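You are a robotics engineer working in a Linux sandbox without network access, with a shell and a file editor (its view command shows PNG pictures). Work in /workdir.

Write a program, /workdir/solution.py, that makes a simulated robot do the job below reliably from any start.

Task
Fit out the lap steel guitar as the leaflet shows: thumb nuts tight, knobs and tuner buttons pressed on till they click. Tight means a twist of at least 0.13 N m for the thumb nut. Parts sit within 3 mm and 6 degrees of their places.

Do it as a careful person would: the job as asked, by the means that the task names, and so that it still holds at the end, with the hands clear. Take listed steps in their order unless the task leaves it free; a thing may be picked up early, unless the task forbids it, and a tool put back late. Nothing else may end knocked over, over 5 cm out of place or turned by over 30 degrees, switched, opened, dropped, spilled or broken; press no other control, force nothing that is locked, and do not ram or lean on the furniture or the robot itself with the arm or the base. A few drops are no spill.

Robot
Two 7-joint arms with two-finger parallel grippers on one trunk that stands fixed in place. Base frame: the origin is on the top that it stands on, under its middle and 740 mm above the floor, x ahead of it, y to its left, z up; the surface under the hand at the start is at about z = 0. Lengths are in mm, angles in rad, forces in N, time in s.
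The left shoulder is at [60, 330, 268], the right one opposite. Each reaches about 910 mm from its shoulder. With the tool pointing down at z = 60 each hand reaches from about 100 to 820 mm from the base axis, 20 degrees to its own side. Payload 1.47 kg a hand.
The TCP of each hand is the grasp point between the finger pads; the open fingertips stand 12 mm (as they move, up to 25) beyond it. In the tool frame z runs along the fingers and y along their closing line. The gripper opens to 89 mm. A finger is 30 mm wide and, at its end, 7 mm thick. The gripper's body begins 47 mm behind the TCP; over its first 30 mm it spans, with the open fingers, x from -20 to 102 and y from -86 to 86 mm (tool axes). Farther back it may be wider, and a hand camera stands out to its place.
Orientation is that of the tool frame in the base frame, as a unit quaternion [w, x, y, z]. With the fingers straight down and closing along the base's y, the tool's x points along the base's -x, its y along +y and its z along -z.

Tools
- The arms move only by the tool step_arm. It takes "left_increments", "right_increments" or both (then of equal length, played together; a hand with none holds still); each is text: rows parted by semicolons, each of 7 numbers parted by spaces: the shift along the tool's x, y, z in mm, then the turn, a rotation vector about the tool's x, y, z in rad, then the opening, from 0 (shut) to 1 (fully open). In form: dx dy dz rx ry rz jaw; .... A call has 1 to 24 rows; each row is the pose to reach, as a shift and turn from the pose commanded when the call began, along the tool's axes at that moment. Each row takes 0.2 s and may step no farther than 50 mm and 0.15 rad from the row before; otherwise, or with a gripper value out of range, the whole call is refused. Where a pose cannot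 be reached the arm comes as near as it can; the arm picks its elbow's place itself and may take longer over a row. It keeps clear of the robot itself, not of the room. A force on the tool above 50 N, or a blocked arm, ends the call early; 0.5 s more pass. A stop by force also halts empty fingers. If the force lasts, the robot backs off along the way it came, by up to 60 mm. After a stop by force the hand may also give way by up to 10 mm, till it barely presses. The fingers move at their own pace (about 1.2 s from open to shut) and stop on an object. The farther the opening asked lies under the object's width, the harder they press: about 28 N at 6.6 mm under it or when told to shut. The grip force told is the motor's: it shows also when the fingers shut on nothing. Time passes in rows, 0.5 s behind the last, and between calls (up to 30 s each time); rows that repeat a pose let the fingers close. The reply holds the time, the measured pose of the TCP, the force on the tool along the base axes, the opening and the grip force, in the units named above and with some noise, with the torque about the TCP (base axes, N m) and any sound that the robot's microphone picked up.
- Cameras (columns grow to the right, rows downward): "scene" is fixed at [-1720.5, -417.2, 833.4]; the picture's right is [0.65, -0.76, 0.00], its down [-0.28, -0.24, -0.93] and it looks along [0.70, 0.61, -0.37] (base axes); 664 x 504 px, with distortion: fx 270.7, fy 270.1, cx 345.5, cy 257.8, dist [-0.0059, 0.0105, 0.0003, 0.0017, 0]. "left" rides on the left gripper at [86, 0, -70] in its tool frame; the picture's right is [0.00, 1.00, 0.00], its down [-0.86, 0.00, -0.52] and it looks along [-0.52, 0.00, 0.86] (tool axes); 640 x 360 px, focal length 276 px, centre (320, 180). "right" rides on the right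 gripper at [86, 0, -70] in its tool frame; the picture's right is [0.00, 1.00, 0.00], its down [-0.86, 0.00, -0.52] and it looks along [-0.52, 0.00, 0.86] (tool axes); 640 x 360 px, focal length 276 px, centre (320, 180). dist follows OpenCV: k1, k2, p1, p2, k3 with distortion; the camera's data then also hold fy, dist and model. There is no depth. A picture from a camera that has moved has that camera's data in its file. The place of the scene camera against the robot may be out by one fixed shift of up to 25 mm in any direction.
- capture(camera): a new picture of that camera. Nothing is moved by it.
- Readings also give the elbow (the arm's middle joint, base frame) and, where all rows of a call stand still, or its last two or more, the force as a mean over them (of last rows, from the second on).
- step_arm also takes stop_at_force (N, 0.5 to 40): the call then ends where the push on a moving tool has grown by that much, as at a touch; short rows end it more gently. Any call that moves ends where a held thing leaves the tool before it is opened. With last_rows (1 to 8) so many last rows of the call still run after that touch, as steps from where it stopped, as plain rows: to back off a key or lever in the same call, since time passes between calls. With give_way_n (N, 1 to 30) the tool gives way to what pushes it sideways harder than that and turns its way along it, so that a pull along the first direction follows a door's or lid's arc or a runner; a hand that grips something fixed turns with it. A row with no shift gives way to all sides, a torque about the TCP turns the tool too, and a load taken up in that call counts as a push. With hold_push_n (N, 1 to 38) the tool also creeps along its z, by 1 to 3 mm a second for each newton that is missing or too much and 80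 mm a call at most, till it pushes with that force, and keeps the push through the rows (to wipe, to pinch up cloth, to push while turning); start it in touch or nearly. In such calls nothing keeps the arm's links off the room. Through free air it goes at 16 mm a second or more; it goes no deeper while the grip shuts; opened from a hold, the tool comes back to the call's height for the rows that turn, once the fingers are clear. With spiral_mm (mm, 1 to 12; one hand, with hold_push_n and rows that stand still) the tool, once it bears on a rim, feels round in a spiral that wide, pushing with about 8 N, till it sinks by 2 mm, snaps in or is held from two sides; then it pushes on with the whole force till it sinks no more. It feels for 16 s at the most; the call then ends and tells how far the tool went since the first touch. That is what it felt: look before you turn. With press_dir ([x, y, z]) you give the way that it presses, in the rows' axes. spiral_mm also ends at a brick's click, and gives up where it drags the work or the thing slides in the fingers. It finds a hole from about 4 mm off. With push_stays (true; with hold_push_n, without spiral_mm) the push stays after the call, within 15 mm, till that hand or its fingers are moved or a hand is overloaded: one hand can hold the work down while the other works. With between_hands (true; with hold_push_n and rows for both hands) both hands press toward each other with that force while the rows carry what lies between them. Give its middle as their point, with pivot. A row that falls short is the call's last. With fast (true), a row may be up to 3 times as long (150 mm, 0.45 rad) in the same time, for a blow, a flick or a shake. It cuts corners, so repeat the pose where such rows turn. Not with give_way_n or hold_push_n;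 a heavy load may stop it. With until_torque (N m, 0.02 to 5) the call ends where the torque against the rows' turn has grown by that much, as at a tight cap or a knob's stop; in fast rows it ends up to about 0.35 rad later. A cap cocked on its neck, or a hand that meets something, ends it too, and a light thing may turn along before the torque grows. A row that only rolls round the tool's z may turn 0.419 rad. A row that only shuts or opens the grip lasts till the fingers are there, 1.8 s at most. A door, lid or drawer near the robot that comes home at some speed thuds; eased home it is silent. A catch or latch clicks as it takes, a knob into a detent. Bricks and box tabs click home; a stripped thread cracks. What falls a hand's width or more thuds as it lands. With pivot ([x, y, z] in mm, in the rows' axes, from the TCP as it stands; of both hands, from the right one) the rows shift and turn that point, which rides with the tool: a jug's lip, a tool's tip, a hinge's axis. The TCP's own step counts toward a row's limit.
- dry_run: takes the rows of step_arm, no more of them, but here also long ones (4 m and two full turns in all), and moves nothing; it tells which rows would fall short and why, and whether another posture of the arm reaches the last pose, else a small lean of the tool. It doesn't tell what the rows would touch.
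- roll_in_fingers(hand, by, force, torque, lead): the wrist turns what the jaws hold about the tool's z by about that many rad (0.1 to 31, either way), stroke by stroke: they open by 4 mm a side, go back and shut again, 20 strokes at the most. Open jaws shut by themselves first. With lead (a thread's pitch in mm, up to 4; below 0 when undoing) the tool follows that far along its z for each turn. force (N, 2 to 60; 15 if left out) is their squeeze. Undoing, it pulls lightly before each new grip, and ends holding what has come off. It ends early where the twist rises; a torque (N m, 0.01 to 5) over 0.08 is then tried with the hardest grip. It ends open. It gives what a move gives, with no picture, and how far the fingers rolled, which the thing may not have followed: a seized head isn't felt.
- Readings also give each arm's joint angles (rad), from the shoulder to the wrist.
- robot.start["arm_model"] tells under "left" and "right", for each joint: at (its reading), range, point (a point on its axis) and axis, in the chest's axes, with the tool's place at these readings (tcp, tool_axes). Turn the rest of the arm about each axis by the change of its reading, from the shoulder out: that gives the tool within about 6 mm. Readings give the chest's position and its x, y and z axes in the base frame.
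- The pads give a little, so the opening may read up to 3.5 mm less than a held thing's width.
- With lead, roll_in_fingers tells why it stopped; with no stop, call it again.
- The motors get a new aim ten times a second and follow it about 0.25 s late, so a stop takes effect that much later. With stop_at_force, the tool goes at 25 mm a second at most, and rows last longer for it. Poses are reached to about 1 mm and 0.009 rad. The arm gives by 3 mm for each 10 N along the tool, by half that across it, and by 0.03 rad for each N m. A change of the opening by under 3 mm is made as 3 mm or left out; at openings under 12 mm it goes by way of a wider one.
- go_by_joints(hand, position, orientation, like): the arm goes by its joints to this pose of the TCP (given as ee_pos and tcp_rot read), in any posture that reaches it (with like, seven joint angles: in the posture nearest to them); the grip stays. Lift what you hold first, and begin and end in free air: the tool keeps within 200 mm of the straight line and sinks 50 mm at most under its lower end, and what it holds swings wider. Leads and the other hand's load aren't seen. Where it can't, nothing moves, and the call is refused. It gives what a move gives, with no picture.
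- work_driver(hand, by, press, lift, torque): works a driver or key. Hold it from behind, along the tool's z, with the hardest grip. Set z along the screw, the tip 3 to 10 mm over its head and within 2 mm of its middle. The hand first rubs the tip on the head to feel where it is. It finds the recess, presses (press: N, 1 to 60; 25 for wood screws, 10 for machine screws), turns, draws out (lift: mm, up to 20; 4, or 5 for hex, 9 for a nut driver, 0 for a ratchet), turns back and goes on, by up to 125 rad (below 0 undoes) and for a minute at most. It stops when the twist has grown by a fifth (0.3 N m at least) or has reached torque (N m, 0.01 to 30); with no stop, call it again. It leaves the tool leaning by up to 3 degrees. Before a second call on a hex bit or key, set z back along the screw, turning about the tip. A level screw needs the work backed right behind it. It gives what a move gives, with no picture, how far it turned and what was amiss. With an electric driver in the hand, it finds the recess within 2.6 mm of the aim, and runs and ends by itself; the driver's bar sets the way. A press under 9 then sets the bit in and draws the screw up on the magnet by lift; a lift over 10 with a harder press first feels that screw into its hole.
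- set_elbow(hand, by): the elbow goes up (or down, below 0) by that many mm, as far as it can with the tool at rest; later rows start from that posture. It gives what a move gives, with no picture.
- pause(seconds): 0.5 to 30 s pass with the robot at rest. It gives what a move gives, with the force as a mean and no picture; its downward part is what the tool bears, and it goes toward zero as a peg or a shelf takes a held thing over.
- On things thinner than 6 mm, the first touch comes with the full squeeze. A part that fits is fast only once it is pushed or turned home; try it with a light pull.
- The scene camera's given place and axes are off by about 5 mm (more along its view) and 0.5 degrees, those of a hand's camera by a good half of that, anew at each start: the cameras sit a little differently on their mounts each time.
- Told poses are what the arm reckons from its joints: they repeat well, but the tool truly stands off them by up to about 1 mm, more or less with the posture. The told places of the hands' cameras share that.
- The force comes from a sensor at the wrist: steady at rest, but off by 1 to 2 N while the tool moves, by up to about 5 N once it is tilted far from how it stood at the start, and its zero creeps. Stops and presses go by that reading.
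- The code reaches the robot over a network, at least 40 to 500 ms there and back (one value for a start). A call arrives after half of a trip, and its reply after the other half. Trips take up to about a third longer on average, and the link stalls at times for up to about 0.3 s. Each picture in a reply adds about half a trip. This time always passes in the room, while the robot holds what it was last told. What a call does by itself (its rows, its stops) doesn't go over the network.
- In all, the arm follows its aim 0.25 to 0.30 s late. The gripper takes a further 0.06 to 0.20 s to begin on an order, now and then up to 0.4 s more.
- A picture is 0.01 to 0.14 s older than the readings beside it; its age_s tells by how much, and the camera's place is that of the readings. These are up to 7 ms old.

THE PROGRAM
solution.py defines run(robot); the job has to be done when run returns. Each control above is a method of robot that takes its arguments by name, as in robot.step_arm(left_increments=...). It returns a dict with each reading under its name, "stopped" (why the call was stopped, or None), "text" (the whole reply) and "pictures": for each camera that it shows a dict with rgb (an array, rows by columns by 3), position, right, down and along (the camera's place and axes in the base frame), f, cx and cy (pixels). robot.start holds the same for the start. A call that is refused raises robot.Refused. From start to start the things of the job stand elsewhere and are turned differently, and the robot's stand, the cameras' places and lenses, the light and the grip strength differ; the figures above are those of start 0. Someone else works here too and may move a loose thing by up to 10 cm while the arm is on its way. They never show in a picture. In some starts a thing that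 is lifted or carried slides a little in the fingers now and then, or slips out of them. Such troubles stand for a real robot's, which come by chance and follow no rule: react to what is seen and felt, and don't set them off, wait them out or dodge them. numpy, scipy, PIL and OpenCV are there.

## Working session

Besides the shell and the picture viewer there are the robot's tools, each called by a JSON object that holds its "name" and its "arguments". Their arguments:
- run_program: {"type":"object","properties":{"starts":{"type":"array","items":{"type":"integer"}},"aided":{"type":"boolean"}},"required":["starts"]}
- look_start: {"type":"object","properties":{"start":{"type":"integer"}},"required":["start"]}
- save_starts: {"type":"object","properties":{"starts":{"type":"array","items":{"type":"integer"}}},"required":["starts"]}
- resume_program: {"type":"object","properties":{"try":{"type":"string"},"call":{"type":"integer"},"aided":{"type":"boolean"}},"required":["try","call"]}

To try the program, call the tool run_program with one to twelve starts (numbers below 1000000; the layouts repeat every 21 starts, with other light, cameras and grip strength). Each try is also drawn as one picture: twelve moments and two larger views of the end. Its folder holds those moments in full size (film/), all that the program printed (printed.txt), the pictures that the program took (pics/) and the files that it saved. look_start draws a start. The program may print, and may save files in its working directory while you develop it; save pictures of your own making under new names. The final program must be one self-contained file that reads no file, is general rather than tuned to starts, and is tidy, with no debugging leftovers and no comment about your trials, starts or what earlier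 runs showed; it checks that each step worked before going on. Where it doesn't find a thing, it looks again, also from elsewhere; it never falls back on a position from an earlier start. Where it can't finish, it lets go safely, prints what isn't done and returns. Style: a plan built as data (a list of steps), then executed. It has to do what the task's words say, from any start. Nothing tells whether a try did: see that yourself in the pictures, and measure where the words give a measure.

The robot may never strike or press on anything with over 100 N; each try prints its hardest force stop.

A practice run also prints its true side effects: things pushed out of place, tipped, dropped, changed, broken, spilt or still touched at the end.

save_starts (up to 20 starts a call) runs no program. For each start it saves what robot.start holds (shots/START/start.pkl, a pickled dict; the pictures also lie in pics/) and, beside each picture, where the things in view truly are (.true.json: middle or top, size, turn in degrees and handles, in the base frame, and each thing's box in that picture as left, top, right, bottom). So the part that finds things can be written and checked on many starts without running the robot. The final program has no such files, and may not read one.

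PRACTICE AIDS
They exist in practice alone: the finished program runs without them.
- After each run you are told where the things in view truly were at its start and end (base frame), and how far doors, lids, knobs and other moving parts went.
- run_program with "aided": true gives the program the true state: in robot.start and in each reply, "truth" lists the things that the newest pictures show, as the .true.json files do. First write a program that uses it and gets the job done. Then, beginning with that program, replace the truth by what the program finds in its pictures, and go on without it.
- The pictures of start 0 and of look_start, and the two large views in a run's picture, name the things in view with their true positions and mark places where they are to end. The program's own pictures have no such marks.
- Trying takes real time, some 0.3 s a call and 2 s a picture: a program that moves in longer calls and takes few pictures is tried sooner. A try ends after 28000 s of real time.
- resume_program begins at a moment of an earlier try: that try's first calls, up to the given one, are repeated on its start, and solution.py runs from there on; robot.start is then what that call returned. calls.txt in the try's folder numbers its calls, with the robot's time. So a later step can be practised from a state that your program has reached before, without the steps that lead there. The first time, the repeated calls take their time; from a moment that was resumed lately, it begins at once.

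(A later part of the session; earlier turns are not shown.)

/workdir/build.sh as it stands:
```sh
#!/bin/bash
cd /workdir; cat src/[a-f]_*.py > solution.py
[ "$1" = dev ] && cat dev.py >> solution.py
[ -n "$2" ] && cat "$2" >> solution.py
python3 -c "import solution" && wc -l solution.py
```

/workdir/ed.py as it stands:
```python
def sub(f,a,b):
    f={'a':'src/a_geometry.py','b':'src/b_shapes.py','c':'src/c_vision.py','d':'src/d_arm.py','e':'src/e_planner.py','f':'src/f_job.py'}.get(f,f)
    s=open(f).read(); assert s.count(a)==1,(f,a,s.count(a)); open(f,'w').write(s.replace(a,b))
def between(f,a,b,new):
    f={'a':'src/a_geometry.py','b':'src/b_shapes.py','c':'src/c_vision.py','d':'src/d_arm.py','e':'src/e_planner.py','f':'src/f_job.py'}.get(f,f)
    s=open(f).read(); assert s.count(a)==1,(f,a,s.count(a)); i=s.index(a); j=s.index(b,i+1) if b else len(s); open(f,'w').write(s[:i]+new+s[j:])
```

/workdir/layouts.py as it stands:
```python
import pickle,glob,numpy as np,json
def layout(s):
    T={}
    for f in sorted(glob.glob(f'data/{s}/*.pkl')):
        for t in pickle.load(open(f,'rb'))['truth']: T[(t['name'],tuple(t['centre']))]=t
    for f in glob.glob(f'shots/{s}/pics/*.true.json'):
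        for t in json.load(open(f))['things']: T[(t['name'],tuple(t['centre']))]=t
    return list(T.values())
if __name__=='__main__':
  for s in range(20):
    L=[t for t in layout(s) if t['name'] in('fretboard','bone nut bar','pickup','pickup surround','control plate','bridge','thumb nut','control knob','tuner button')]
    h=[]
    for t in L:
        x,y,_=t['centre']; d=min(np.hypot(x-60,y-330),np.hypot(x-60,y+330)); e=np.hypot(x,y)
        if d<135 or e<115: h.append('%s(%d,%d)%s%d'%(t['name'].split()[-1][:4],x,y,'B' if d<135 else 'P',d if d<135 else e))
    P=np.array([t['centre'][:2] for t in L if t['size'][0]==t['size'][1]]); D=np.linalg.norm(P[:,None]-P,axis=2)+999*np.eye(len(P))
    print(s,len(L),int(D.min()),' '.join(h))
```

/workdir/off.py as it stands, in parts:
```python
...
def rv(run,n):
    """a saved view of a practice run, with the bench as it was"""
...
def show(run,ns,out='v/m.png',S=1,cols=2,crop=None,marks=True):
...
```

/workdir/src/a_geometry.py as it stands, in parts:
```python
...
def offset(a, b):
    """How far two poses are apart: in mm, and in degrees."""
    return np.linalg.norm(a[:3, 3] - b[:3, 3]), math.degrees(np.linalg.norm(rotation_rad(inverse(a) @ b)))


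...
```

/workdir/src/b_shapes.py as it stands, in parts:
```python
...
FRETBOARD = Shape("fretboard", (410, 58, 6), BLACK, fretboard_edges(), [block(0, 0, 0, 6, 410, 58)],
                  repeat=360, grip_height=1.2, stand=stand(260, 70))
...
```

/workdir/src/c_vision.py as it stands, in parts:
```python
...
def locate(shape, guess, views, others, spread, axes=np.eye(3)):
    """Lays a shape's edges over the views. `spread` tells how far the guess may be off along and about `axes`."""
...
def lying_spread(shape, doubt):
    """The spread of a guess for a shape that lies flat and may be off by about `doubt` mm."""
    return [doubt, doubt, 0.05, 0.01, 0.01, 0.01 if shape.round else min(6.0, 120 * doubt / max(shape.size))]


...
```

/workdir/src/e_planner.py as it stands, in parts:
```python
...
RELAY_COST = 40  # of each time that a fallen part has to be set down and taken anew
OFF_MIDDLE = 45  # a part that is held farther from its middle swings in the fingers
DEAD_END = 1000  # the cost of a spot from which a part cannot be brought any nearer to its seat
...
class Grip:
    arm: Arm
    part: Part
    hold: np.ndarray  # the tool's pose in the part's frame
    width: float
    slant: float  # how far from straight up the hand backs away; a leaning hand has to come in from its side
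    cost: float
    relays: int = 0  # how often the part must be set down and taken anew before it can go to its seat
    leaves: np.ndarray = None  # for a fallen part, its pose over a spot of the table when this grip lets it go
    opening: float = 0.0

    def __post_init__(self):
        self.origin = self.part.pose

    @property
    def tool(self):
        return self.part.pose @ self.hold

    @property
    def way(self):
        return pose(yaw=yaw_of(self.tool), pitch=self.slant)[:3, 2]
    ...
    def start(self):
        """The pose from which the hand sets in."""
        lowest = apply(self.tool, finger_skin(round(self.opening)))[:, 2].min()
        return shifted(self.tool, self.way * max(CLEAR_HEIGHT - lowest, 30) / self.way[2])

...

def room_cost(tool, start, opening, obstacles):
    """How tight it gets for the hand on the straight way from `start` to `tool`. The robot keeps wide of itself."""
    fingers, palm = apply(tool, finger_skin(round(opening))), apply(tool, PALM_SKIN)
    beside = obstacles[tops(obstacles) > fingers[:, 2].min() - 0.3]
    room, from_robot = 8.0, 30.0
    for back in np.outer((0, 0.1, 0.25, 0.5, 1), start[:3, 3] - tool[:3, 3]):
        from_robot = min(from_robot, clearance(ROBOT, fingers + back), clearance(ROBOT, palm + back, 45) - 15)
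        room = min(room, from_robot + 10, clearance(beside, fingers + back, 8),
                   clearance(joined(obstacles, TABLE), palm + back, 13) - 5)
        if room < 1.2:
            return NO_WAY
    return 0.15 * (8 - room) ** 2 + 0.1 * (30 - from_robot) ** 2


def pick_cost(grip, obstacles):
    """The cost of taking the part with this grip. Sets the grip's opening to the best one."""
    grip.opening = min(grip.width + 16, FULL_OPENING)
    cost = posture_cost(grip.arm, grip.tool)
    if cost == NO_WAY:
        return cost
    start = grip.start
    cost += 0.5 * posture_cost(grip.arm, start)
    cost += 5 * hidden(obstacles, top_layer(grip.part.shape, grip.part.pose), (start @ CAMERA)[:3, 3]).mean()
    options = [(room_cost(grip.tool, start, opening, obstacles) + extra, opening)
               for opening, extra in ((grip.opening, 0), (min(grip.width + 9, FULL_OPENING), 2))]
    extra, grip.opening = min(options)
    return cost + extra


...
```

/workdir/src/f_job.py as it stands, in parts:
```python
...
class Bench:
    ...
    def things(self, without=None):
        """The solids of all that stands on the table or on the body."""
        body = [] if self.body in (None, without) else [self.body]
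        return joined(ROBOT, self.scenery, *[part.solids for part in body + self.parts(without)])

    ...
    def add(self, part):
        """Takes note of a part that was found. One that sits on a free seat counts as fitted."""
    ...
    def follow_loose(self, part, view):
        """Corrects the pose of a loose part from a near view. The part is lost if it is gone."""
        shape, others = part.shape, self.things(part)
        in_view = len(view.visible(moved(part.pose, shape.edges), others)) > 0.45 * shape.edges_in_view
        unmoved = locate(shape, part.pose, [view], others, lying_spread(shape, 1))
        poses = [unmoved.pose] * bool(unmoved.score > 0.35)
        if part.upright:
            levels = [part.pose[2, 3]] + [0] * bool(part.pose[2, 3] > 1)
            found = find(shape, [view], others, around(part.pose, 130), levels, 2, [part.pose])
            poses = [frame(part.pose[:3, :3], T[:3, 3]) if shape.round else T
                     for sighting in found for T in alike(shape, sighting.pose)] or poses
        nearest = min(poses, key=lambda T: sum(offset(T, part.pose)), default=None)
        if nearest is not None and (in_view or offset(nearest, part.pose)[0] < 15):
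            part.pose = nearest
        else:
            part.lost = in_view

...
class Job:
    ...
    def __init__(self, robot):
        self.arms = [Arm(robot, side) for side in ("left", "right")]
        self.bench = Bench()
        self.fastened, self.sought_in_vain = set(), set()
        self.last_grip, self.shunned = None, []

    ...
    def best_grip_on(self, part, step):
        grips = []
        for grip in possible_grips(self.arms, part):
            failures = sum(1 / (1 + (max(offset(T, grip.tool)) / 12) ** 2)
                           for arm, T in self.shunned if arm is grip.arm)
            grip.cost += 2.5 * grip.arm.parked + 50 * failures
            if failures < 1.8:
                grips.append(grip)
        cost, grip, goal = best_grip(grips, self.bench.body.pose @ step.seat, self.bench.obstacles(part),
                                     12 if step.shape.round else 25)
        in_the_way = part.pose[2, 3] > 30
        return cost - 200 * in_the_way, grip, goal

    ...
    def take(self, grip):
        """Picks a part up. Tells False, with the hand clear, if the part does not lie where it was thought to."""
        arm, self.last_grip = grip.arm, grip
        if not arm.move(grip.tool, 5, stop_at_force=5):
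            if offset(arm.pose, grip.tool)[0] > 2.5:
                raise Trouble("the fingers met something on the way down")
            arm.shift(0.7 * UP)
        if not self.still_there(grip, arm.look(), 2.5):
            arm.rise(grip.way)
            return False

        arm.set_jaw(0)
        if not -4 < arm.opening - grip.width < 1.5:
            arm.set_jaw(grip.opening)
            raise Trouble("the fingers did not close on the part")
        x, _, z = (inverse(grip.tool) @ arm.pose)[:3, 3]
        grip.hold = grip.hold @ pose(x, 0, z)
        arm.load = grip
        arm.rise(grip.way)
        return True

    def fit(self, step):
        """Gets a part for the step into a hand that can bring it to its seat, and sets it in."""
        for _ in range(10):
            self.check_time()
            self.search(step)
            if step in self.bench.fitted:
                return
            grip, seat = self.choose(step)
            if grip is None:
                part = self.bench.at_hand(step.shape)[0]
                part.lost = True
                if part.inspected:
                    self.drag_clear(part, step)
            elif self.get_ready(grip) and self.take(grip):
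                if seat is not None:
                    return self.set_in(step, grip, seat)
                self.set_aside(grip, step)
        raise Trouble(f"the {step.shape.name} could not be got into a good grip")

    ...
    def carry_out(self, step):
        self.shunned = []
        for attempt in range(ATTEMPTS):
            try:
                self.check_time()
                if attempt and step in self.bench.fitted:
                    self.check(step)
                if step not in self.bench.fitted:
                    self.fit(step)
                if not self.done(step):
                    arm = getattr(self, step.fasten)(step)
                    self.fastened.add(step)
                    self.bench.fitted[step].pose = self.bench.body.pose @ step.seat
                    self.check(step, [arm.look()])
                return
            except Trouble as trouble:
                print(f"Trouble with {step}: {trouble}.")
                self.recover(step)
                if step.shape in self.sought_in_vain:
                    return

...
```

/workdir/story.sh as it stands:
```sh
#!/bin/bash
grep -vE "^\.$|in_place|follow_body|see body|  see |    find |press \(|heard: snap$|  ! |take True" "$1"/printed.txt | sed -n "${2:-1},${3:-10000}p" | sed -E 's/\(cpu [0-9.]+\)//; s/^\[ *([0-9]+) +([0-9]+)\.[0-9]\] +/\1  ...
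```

```bash
cd /workdir; for s in 8 11 16 28 2 12 3 13; do echo "== $s"; ./story.sh runs/035_start$s 4 60 125 | grep -vE "candidates|^---|end; real|review|fitted out| go "; done
```

```text
== 8
44 DROP fretboard share 0.88 (296.0 6.4 79.2 y90.1 t0.1)
Trouble with the fretboard at (0, 32): the part slipped out of the fingers.
52 add fretboard (295.6 5.6 22.4 y88.2 t8.3) loose 
52 choose NONE 
57 drag_clear fretboard (265.3 23.1 22.4 y88.2 t8.3) 
63 add fretboard (284.7 17.3 18.7 y87.1 t5.1) loose 
63 choose right fretboard at (284.7 17.3 18.7 y87.1 t5.1) tool (282.5 -27.3 43.8 y87.1 t180.0) lean 0 w 58 open 67 RELAY 1 
78 lower gap -2.18 at (260.1 134.3 14.1 y89.9 t0.2) off [0.43 0.06] 
87 add fretboard (260.2 135.0 12.0 y89.5 t0.0) loose 
87 choose right fretboard at (260.2 135.0 12.0 y89.5 t0.0) tool (260.2 135.0 34.4 y89.5 t180.0) lean 0 w 58 open 74  
102 lower gap -0.29 at (372.1 -12.7 40.0 y90.0 t0.0) off [0.41 0.09] 
105 carry_out the fretboard at (0, 32) True  ======== real 320 s 
== 11
44 DROP fretboard share 0.83 (296.5 106.7 79.8 y90.2 t0.2)
Trouble with the fretboard at (0, 32): the part slipped out of the fingers.
52 add fretboard (291.2 101.8 20.2 y85.7 t14.0) loose 
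52 choose left fretboard at (291.2 101.8 20.2 y85.7 t14.0) tool (287.1 57.1 37.9 y-94.3 t180.0) lean 0 w 57 open 66 RELAY 1 
Trouble with the fretboard at (0, 32): the fingers met something on the way down.
66 add fretboard (291.3 101.7 20.5 y85.7 t14.2) loose 
66 choose left fretboard at (291.3 101.7 20.5 y85.7 t14.2) tool (287.3 57.1 38.1 y85.7 t180.0) lean 0 w 57 open 66 RELAY 1 
Trouble with the fretboard at (0, 32): the fingers met something on the way down.
80 add fretboard (291.2 101.7 20.4 y85.7 t14.2) loose 
80 choose right fretboard at (291.2 101.7 20.4 y85.7 t14.2) tool (287.2 57.0 38.0 y85.7 t180.0) lean 0 w 57 open 66 RELAY 1 
85 get_ready False  shunned 3 
85 choose right fretboard at (292.0 102.1 20.4 y85.8 t14.2) tool (287.7 52.6 42.8 y-94.2 t145.0) lean 25 w 57 open 66 RELAY 1
Trouble with the fretboard at (0, 32): the fingers met something on the way down.
98 add fretboard (291.9 102.6 21.3 y85.8 t14.9) loose 
98 choose right fretboard at (291.9 102.6 21.3 y85.8 t14.9) tool (287.8 57.6 42.9 y85.8 t155.0) lean -25 w 57 open 66 RELAY 1
Trouble with the fretboard at (0, 32): the fingers met something on the way down.
112 add fretboard (292.0 102.5 21.2 y85.7 t14.5) loose 
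112 choose left fretboard at (292.0 102.5 21.2 y85.7 t14.5) tool (287.6 52.9 43.4 y-94.3 t145.0) lean 25 w 57 open 66 RELAY 1
122 take False opening 66.8 
129 add fretboard (291.3 101.6 20.4 y85.7 t14.1) loose 
129 choose right fretboard at (291.3 101.6 20.4 y85.7 t14.1) tool (287.3 57.3 42.4 y85.7 t155.0) lean 25 w 57 open 66 RELAY 1
134 get_ready False  shunned 6 
134 choose left fretboard at (292.0 101.4 20.4 y85.7 t14.1) tool (287.0 44.3 41.8 y85.7 t128.0) lean -25 w 57 open 66 RELAY 1
151 lower gap -3.05 at (260.5 234.8 21.7 y90.0 t13.6) off [-0.38 -0.28] 
160 add fretboard (260.1 234.0 12.0 y89.4 t0.0) loose 
160 choose left fretboard at (260.1 234.0 12.0 y89.4 t0.0) tool (260.1 234.0 34.4 y89.4 t180.0) lean 0 w 58 open 74  
175 lower gap 0.06 at (371.4 87.7 40.0 y90.0 t0.0) off [01  0.05] 
178 carry_out the fretboard at (0, 32) True  ======== real 484 s 
== 16
45 DROP fretboard share 0.96 (296.6 -11.2 76.6 y90.2 t0.3)
Trouble with the fretboard at (0, 32): the part slipped out of the fingers.
53 add fretboard (297.8 -11.6 22.8 y87.8 t14.8) loose 
53 choose NONE 
58 drag_clear fretboard (280.3 18.7 22.8 y87.8 t14.8) 
64 add fretboard (291.6 5.0 21.2 y86.9 t14.0) loose 
64 choose right fretboard at (291.6 5.0 21.2 y86.9 t14.0) tool (288.5 -40.1 49.5 y-93.1 t155.0) lean 25 w 57 open 66 RELAY 1 
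Trouble with the fretboard at (0, 32): the fingers met something on the way down.
78 add fretboard (291.9 4.8 21.2 y86.9 t14.0) loose 
78 choose right fretboard at (291.9 4.8 21.2 y86.9 t14.0) tool (288.7 -40.3 49.5 y86.9 t155.0) lean -25 w 57 open 66 RELAY 1 
Trouble with the fretboard at (0, 32): the fingers met something on the way down.
92 add fretboard (291.9 4.9 21.2 y86.9 t14.2) loose 
92 choose left fretboard at (291.9 4.9 21.2 y86.9 t14.2) tool (288.6 -44.7 49.9 y-93.1 t145.0) lean 25 w 57 open 66 RELAY 1 
103 take False opening 66.4 
110 add fretboard (291.1 4.8 20.9 y87.0 t13.8) loose 
110 choose left fretboard at (291.1 4.8 20.9 y87.0 t13.8) tool (288.0 -40.3 49.3 y87.0 t155.0) lean -25 w 57 open 66 RELAY 1 
Trouble with the fretboard at (0, 32): the fingers did not close on the part.
128 add fretboard (272.4 7.3 12.0 y89.8 t0.0) loose 
128 NEIGHBOUR pickup (242.8 -146.1 0 y87.4 t0.0) -> (230.9 -146.0 0 y88.7 t0.0) err[-0.1 -0.  -0.5] tilt 0
128 choose left fretboard at (272.4 7.3 12.0 y89.8 t0.0) tool (272.4 7.3 34.4 y-90.2 t180.0) lean 0 w 58 open 74  
143 lower gap 05 at (371.6 -12.3 40.0 y90.0 t0.0) off [0.46 0.22] 
146 carry_out the fretboard at (0, 32) True  ======== real 437 s 
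== 28
44 DROP fretboard share 0.39 (226.2 141.2 88.9 y90.0 t0.3)
Trouble with the fretboard at (0, 32): the part slipped out of the fingers.
52 add fretboard (247.8 142.5 9.7 y90.5 t21.5) loose 
52 choose NONE 
59 drag_clear fretboard (230.3 112.1 9.7 y90.5 t21.5) 
65 add fretboard (232.0 113.8 12.0 y92.0 t0.0) loose 
65 choose right fretboard at (232.0 113.8 12.0 y92.0 t0.0) tool (232.0 113.8 34.4 y92.0 t180.0) lean 0 w 58 open 67  
80 lower gap 0.00 at (322.4 37.4 40.0 y90.0 t0.0) off [-0.17  0.11] 
83 carry_out the fretboard at (0, 32) True  ======== real 300 s 
== 2
44 DROP fretboard share 0.93 (297.2 87.7 75.8 y90.0 t0.2)
Trouble with the fretboard at (0, 32): the part slipped out of the fingers.
52 add fretboard (294.7 85.7 21.8 y86.2 t14.6) loose 
52 choose NONE 
58 drag_clear fretboard (277.2 55.4 21.8 y86.2 t14.6) 
64 add fretboard (282.5 67.2 20.4 y84.3 t11.7) loose 
64 choose right fretboard at (282.5 67.2 20.4 y84.3 t11.7) tool (282.0 67.5 37.1 y84.3 t180.0) lean 0 w 58 open 67 RELAY 1 
79 lower gap -1.06 at (261.0 234.7 18.3 y89.9 t10.9) off [1.09 0.81] 
88 add fretboard (261.0 235.3 12.0 y89.9 t0.0) loose 
88 choose left fretboard at (261.0 235.3 12.0 y89.9 t0.0) tool (261.0 235.3 34.4 y89.9 t180.0) lean 0 w 58 open 74  
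106 lower gap 0.01 at (372.5 87.7 40.0 y90.0 t0.0) off [06 -0.52] 
109 carry_out the fretboard at (0, 32) True  ======== real 350 s 
== 12
45 DROP fretboard share 1.03 (303.7 -12.7 76.5 y89.9 t0.2)
Trouble with the fretboard at (0, 32): the part slipped out of the fingers.
53 add fretboard (299.7 -14.0 24.5 y90.4 t14.5) loose 
53 choose NONE 
57 drag_clear fretboard (269.4 3.5 24.5 y90.4 t14.5) 
63 add fretboard (291.1 -11.2 23.2 y89.2 t10.2) loose 
63 choose NONE 
68 drag_clear fretboard (273.6 19.2 23.2 y89.2 t10.2) 
74 add fretboard (284.4 11.1 20.9 y89.2 t7.4) loose 
74 NEIGHBOUR pickup (250.6 -124.0 0.0 y99.9 t0.0) -> (247.4 -122.9 0 y101.5 t0.0) err[ 0.4  0.1 -0.5] tilt 0
74 choose right fretboard at (284.4 11.1 20.9 y89.2 t7.4) tool (284.1 11.4 40.3 y89.2 t180.0) lean 0 w 58 open 67 RELAY 1 
89 lower gap -2.07 at (259.9 134.8 15.8 y90.0 t5.5) off [-0.14  0.42] 
98 add fretboard (259.2 135.2 12.0 y90.0 t0.0) loose 
98 choose right fretboard at (259.2 135.2 12.0 y90.0 t0.0) tool (259.2 135.2 34.4 y90.0 t180.0) lean 0 w 58 open 74  
114 lower gap 02 at (371.5 -12.3 40.0 y90.0 t0.0) off [ 0.34 02] 
117 carry_out the fretboard at (0, 32) True  ======== real 392 s 
== 3
42 take False opening 73.6 
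49 add fretboard (209.7 284.9 12.0 y89.9 t0.0) loose 
49 choose left fretboard at (209.7 284.9 12.0 y89.9 t0.0) tool (209.7 283.6 38.2 y89.9 t160.0) lean -20 w 58 open 74  
60 DROP fretboard share 1.08 (267.2 137.4 75.9 y89.9 t0.2)
Trouble with the fretboard at (0, 32): the part slipped out of the fingers.
69 add fretboard (266.5 136.9 40.0 y89.8 t0.0) loose 
69 choose left fretboard at (266.5 136.9 40.0 y89.8 t0.0) tool (266.5 136.9 62.4 y-90.2 t180.0) lean 0 w 58 open 74  
84 lower gap -0.37 at (322.0 137.8 40.0 y90.0 t0.0) off [-0.12 01] 
87 carry_out the fretboard at (0, 32) True  ======== real 284 s 
== 13
44 DROP fretboard share 0.75 (293.5 22.8 81.4 y89.8 t0.1)
Trouble with the fretboard at (0, 32): the part slipped out of the fingers.
52 add fretboard (291.7 21.0 20.6 y87.7 t12.7) loose 
52 choose left fretboard at (291.7 21.0 20.6 y87.7 t12.7) tool (289.3 -24.1 49.3 y-92.3 t155.0) lean 25 w 57 open 66 RELAY 1 
55 get_ready False  shunned 1 
55 choose right fretboard at (292.0 21.4 20.6 y87.8 t12.7) tool (289.2 -35.8 48.6 y87.8 t128.0) lean -25 w 57 open 66 RELAY 1
Trouble with the fretboard at (0, 32): the fingers did not close on the part.
75 add fretboard (284.3 22.9 11.2 y86.8 t2.6) loose 
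75 NEIGHBOUR pickup (229.9 -124.7 0.0 y107.9 t0.0) -> (226.9 -123.5 0.0 y103.7 t0.0) err[ 0.9 -0.5 -0.5] tilt 0
75 choose right fretboard at (284.3 22.9 11.2 y86.8 t2.6) tool (284.3 23.0 33.3 y86.8 t180.0) lean 0 w 58 open 67 RELAY 1 
90 lower gap -0.51 at (261.0 135.0 12.5 y89.8 t0.2) off [0.07 0.16] 
99 add fretboard (260.9 135.3 12.0 y89.9 t0.0) loose 
99 choose right fretboard at (260.9 135.3 12.0 y89.9 t0.0) tool (260.9 135.3 34.4 y89.9 t180.0) lean 0 w 58 open 74  
115 lower gap 0.02 at (372.1 -12.4 40.0 y89.9 t0.0) off [-0.22 03] 
118 carry_out the fretboard at (0, 32) True  ======== real 349 s 
```

```bash
cd /workdir; grep -nE "^\[ *(5[2-9]|6[0-1]) " runs/035_start11/printed.txt | cut -c1-260; sed -n 55,62p runs/035_start11/calls.txt | cut -c1-250; ls runs/035_start11 | head -30
```

```text
20:[ 52  112.9]   candidates fretboard 3 views: (291.2 101.8 20.2 y85.7 t14.0) ev1.96(f0.82 s4.64 c0.66) err[-0.5 -1.  -0.9] tilt 15 ; (292.9 61.6 32.7 y85.5 t16.1) ev-0.21(f0.35 s4.35 c0.51) err[  1.1 -41.2  11.6] tilt 15 (cpu 11.0)
21:[ 52  112.9]   add fretboard (291.2 101.8 20.2 y85.7 t14.0) loose 
22:[ 52  112.9]   choose left fretboard at (291.2 101.8 20.2 y85.7 t14.0) tool (287.1 57.1 37.9 y-94.3 t180.0) lean 0 w 57 open 66 RELAY 1 
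23:[ 58  135.5]   ! take the fingers met something on the way down
55 130.9 s capture
56 132.2 s step_arm
57 132.5 s dry_run
58 135.5 s step_arm
59 137.0 s step_arm
60 139.2 s step_arm
61 141.4 s go_by_joints
62 141.7 s capture
calls.txt
film
film.png
pics
printed.txt
solution.py
v005.pkl
v007.pkl
v009.pkl
v011.pkl
v015.pkl
v017.pkl
v019.pkl
v021.pkl
v023.pkl
v025.pkl
v027.pkl
v030.pkl
v032.pkl
v034.pkl
v037.pkl
v041.pkl
v048.pkl
v050.pkl
v052.pkl
v055.pkl
v062.pkl
v064.pkl
v066.pkl
v069.pkl
```

```bash
cd /workdir; cat > solution.py <<'EOF'
def run(robot):
    print(robot.start["text"][:1500])
    print([(t["name"], t["centre"], t["yaw"], t["tilt"]) for t in robot.start.get("truth") or [] if t["name"] in ("fretboard", "lap steel body", "long batten rest")])
    robot.capture(camera="left"); robot.capture(camera="scene")
EOF
```

```text
(no output)
```

{"name": "resume_program", "arguments": {"try": "035_start11", "call": 58, "aided": true}}

```text
start 11: the program ran to its end; ended at 137 s after 2 calls; force stops 0; side effects: none; picture: runs/036_start11/film.png
truly, at the start (base frame, mm): fretboard middle [260.0, 235.0, 15.0], turned -90.0 degrees; bone nut bar middle [140.0, -30.0, 12.0], turned 10.0 degrees; pickup middle [231.0, -36.0, 15.0], turned 6.0 degrees; pickup surround middle [250.0, -139.0, 5.0], turned -1.0 degrees; control plate middle [163.0, -157.0, 14.0], turned -74.0 degrees; lap steel body middle [372.0, 55.0, 30.0], turned -90.0 degrees; leaflet middle [600.0, 64.0, 133.0], turned -88.0 degrees; tin of wax middle [330.0, -470.0, 16.0], turned -90.0 degrees; packet of strings middle [330.0, 570.0, 9.0], turned -82.0 degrees
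truly, at the end (base frame, mm): fretboard middle [291.0, 103.0, 24.0], turned -94.0 degrees; bone nut bar middle [140.0, -30.0, 12.0], turned 10.0 degrees; pickup middle [231.0, -36.0, 15.0], turned 6.0 degrees; pickup surround middle [250.0, -139.0, 5.0], turned -1.0 degrees; control plate middle [163.0, -157.0, 14.0], turned -74.0 degrees; bridge middle [245.0, -280.0, 9.0], turned 9.0 degrees; thumb nut middle [95.0, -179.0, 7.0], turned -80.0 degrees; thumb nut middle [268.0, -376.0, 7.0], turned -104.0 degrees; control knob middle [184.0, -11.0, 9.0], turned -118.0 degrees; control knob middle [183.0, -66.0, 9.0], turned -88.0 degrees; tuner button middle [54.0, 227.0, 10.0], turned -123.0 degrees; tuner button middle [97.0, 175.0, 10.0], turned -62.0 degrees; tuner button middle [108.0, 131.0, 10.0], turned -55.0 degrees; tuner button middle [186.0, 102.0, 10.0], turned -117.0 degrees; tuner button middle [148.0, 121.0, 10.0], turned -83.0 degrees; lap steel body middle [372.0, 55.0, 30.0], turned -90.0 degrees
time: 135.5
left_ee_pos: [288.1, 57.8, 51.9]
left_tcp_rot: [0.0, -0.68, 0.733, 0.0]
left_wrist_force: [0.1, 0.8, 0.0]
left_ft_torque: [-0.12, 0.03, 0.0]
left_opening: 66.8
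left_grip_force: 0.1
left_joint angles: [0.822, -0.019, 0.052, 2.662, 0.002, 0.501, -0.771]
left_elbow: [90.1, 293.9, 562.0]
right_ee_pos: [260.3, -540.4, 260.5]
right_tcp_rot: [0.0, 0.94, -0.34, 0.0]
right_wrist_force: [0.2, 0.5, 0.2]
right_ft_torque: [-0.06, 0.03, -0.02]
right_opening: 0.0
right_grip_force: 22.8
right_joint angles: [-0.819, -0.653, 0.007, 2.519, 0.003, 1.274, -0.119]
right_elbow: [-32.9, -230.2, 533.0]
left joints allow a turn about the tool's z of: [2.269, -3.84]
chest position: [0.1, -0.0, 267.9]
chest axes: [[1.0, 0.0, 0.0], [0.0, 1.0, 0.0], [0.0, 0.0, 1.0]]
stopped in row 11 (left hand): the force on the tool changed by as much as was asked; the commanded pose now lies on the row's line, as far along as the tool got
[('fretboard', [291.0, 103.0, 24.0], -94.0, 15), ('lap steel body', [372.0, 55.0, 30.0], -90.0, 0)]
```

```bash
cd /workdir; ls runs/036_start11/pics; python3 -c "
import cv2,glob
f=sorted(glob.glob('runs/036_start11/pics/*left.png'))[-1]; im=cv2.imread(f); im=(255*(im/255)**.7).astype('u1'); cv2.imwrite('v/m.png',cv2.resize(im,None,fx=1.7,fy=1.7,interpolation=cv2.INTER_CUBIC))"
```

```text
076_left.json
076_left.png
077_scene.json
077_scene.png
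```

View /workdir/v/m.png

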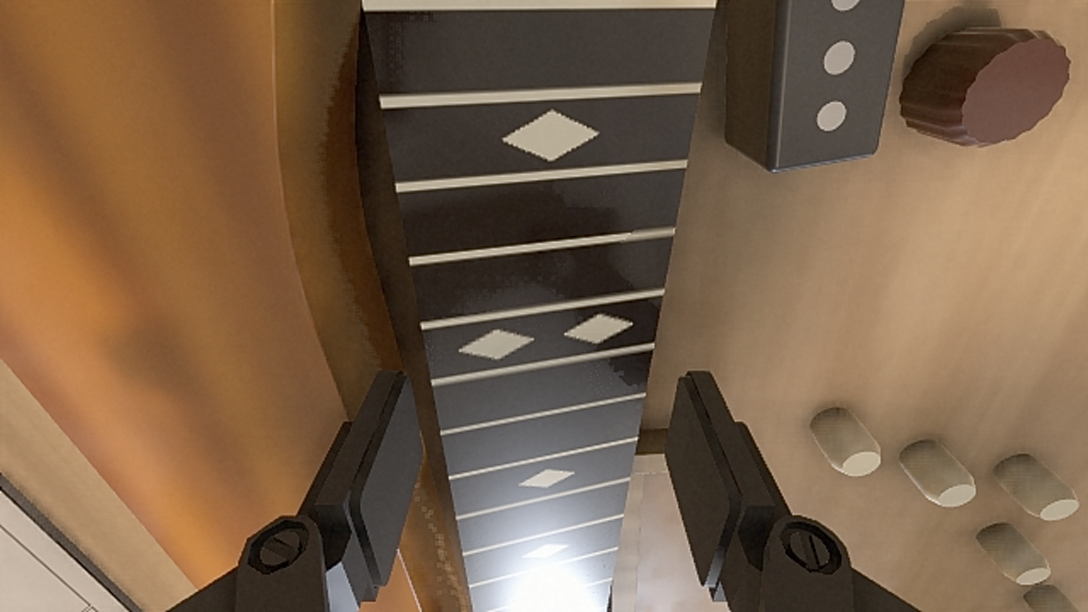

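```bash
cd /workdir; grep -nE "^\[ *(3[4-9]|4[0-2]) " runs/035_start3/printed.txt | cut -c1-260; python3 - <<'EOF'
from off import *
show('035_start3',[37,41],S=1)
v=rv('035_start3',41); b=v.b; p=[p for p in b.loose if p.shape is FRETBOARD][0]
s=locate(FRETBOARD,p.pose,[v],b.things(p),lying_spread(FRETBOARD,1)); print(s.fit,s.share,s.colour,s.score)
EOF
```

```text
2:[ 34   46.1]     find packet of strings 8 (280.1 620.4 -0.0 y97.9 t0.0) 0.76(f0.76 s1.53 c0.79) err[ 0.1  0.4 -0. ] tilt 0
3:[ 34   46.1]     find tin of wax 8 (280.4 -418.5 -0.0 y-0.0 t0.0) 0.50(f0.50 s3.00 c0.98) err[ 0.4  1.5 -0. ] tilt 0
4:[ 34   46.1]     find fretboard 8 (210.2 285.2 12.0 y89.9 t0.0) 0.62(f0.62 s9.66 c0.54) err[ 0.2  0.2 -0. ] tilt 0
5:[ 34   46.1]     find pickup surround 8 (183.6 -95.1 0.0 y97.8 t0.0) 0.78(f0.78 s6.19 c1.00) err[-0.4  0.9 -0.5] tilt 0
6:[ 34   46.1]     find pickup 8 (187.8 11.9 0.0 y96.9 t0.0) 0.74(f0.74 s4.41 c0.59) err[-0.2  0.9 -0.5] tilt 0
7:[ 34   46.1]     find bridge 8 (198.4 -250.6 0.0 y98.3 t0.0) 0.52(f0.52 s5.19 c0.90) err[-0.6  1.4 -0.5] tilt 0
8:[ 34   46.1]     find control plate 8 (90.1 -116.5 12.0 y100.9 t0.0) 0.60(f0.60 s4.65 c1.00) err[0.1 1.5 0. ] tilt 0
9:[ 34   46.1]     find bone nut bar 8 (126.3 116.4 -0.0 y111.5 t0.0) 0.62(f0.62 s5.74 c1.00) err[-0.7  0.4 -0.5] tilt 0
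10:[ 34   46.1]     find control knob 8 (86.7 11.3 0.0 y0.0 t0.0) 0.67(f0.67 s4.23 c0.90)  ; (86.5 -29.1 0.0 y-0.0 t0.0) 0.56(f0.56 s4.37 c0.86) 
11:[ 34   46.1]     find thumb nut 8 (49.4 -241.6 -0.0 y-0.0 t0.0) 0.69(f0.69 s3.84 c0.97) err[ 0.4  0.4 -0. ] tilt 0 ; (196.1 -170.9 0.0 y-0.0 t0.0) 0.66(f0.66 s5.26 c0.99) err[0.1 1.1 0. ] tilt 0
12:[ 34   46.1]     find tuner button 8 (127.3 446.8 -0.0 y-0.0 t0.0) 0.78(f0.78 s1.90 c0.96) err[ 0.3  0.8 -0.5] tilt 0 ; (64.6 95.3 0.0 y0.0 t0.0) 0.62(f0.62 s3.72 c0.89) err[  26.6 -133.7   -0.5] tilt 0 ; (99.8 201.3 0.0 y-0.0 t0.0) 0.62(f0.62 s4.46 c0.81) 
13:[ 34   46.1]   survey body (321.8 105.3 -0.0 y-0.0 t0.0) err[-0.2  0.3 -0. ] tilt 0 mounts [array([ 0.18,  3.01, -1.45]), array([ 0.97,  1.86, -4.12])] (cpu 28.0)
14:[ 34   46.1]   choose left fretboard at (210.2 285.2 12.0 y89.9 t0.0) tool (210.2 280.6 39.1 y-90.1 t150.0) lean 30 w 58 open 74  
15:[ 37   76.7]     find fretboard 1 (209.5 285.1 12.0 y90.0 t0.0) 0.52(f0.68 s1.20 c0.26) err[-0.5  0.1 -0. ] tilt 0
16:[ 41   82.1]     find fretboard 1 
17:[ 42   84.0]   take False opening 73.6 
0.5206008764913482 1.0481900452488688 0.08561419778099376 0.30487126465056313
```

View /workdir/v/m.png

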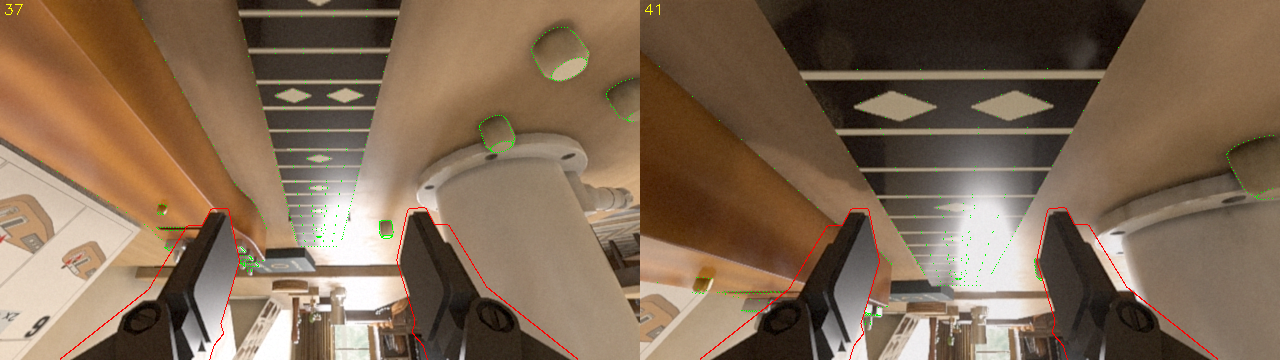

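```bash
cd /workdir; ls runs/035_start11/v{08,12,13}* runs/035_start13/v05* runs/035_start16/v10*; python3 - <<'EOF'
from off import *
for run,n in [('035_start11',55),('035_start11',85),('035_start11',121),('035_start11',134),('035_start13',55),('035_start16',102)]:
    v=rv(run,n); b=v.b; p=[p for p in b.loose if p.shape is FRETBOARD]
    if not p: print(run,n,'none'); continue
    p=p[0]
    for sp in (lying_spread(FRETBOARD,1),[1,1,.7,.5,.5,.3]):
        s=locate(FRETBOARD,p.pose,[v],b.things(p),sp); print(run,n,'fit %.2f share %.2f col %.2f score %.2f'%(s.fit,s.share,s.colour,s.score),np.round(offset(s.pose,p.pose),2))
EOF
```

```text
runs/035_start11/v080.pkl
runs/035_start11/v085.pkl
runs/035_start11/v087.pkl
runs/035_start11/v121.pkl
runs/035_start11/v125.pkl
runs/035_start11/v127.pkl
runs/035_start11/v129.pkl
runs/035_start11/v134.pkl
runs/035_start11/v139.pkl
runs/035_start13/v050.pkl
runs/035_start13/v052.pkl
runs/035_start13/v055.pkl
runs/035_start16/v102.pkl
runs/035_start16/v106.pkl
runs/035_start16/v108.pkl
035_start11 55 fit 0.79 share 1.40 col 0.78 score 0.79 [0.38 0.07]
035_start11 55 fit 0.84 share 1.39 col 0.76 score 0.84 [0.65 0.1 ]
035_start11 85 fit 0.77 share 1.35 col 0.51 score 0.77 [0.91 0.13]
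035_start11 85 fit 0.78 share 1.35 col 0.52 score 0.78 [1.07 0.17]
035_start11 121 fit 0.31 share 1.25 col 0.26 score 0.24 [1.24 0.2 ]
035_start11 121 fit 0.40 share 1.26 col 0.28 score 0.32 [0.87 0.16]
035_start11 134 fit 0.64 share 1.25 col 0.20 score 0.44 [0.7  0.02]
035_start11 134 fit 0.68 share 1.25 col 0.21 score 0.48 [1.   0.03]
035_start13 55 fit 0.51 share 1.38 col 0.68 score 0.51 [0.5  0.11]
035_start13 55 fit 0.53 share 1.38 col 0.68 score 0.53 [0.79 0.32]
035_start16 102 fit 0.32 share 1.20 col 0.31 score 0.26 [0.18 0.11]
035_start16 102 fit 0.33 share 1.20 col 0.34 score 0.27 [0.22 0.18]
```

```bash
cd /workdir; python3 - <<'EOF'
from ed import *
sub('e','''    opening: float = 0.0

    def __post_init__''','''    opening: float = 0.0
    room: float = LEAST_ROOM  # what the hand has to leave between itself and other things

    def __post_init__''')
sub('e','''OFF_MIDDLE = 45''','''LEAST_ROOM = 1.2
OFF_MIDDLE = 45''')
sub('e','def room_cost(tool, start, opening, obstacles):','def room_cost(tool, start, opening, obstacles, least=LEAST_ROOM):')
sub('e','        if room < 1.2:','        if room < least:')
sub('e','options = [(room_cost(grip.tool, start, opening, obstacles) + extra, opening)','options = [(room_cost(grip.tool, start, opening, obstacles, grip.room) + extra, opening)')
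sub('f','self.last_grip, self.shunned = None, []','self.last_grip, self.shunned, self.bumped = None, [], False')
sub('f','''            grip.cost += 2.5 * grip.arm.parked + 50 * failures
''','''            grip.cost += 2.5 * grip.arm.parked + 50 * failures
            grip.room += 2.5 * self.bumped
''')
sub('f','''            if offset(arm.pose, grip.tool)[0] > 2.5:
''','''            if offset(arm.pose, grip.tool)[0] > 2.5:
                self.bumped = True
''')
sub('f','''                part.lost = True
                if part.inspected:
''','''                part.lost = True
                if part.inspected:
                    self.bumped = False
''')
sub('f','''        self.shunned = []
        for attempt''','''        self.shunned, self.bumped = [], False
        for attempt''')
sub('f','''        unmoved = locate(shape, part.pose, [view], others, lying_spread(shape, 1))
        poses = [unmoved.pose] * bool(unmoved.score > 0.35)
''','''        spread = np.add(lying_spread(shape, 1), 0 if part.upright else [0, 0, 0.6, 0.5, 0.5, 0])
        unmoved = locate(shape, part.pose, [view], others, spread)
        poses = [unmoved.pose] * bool(unmoved.score > 0.35 or unmoved.fit > 0.45)
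''')
EOF
awk 'length>120' src/*.py; ./build.sh
```

```text
1952 solution.py
```

```bash
cd /workdir; cp -r src src_bak6; cp solution.py sol_037.py
```

```text
(no output)
```

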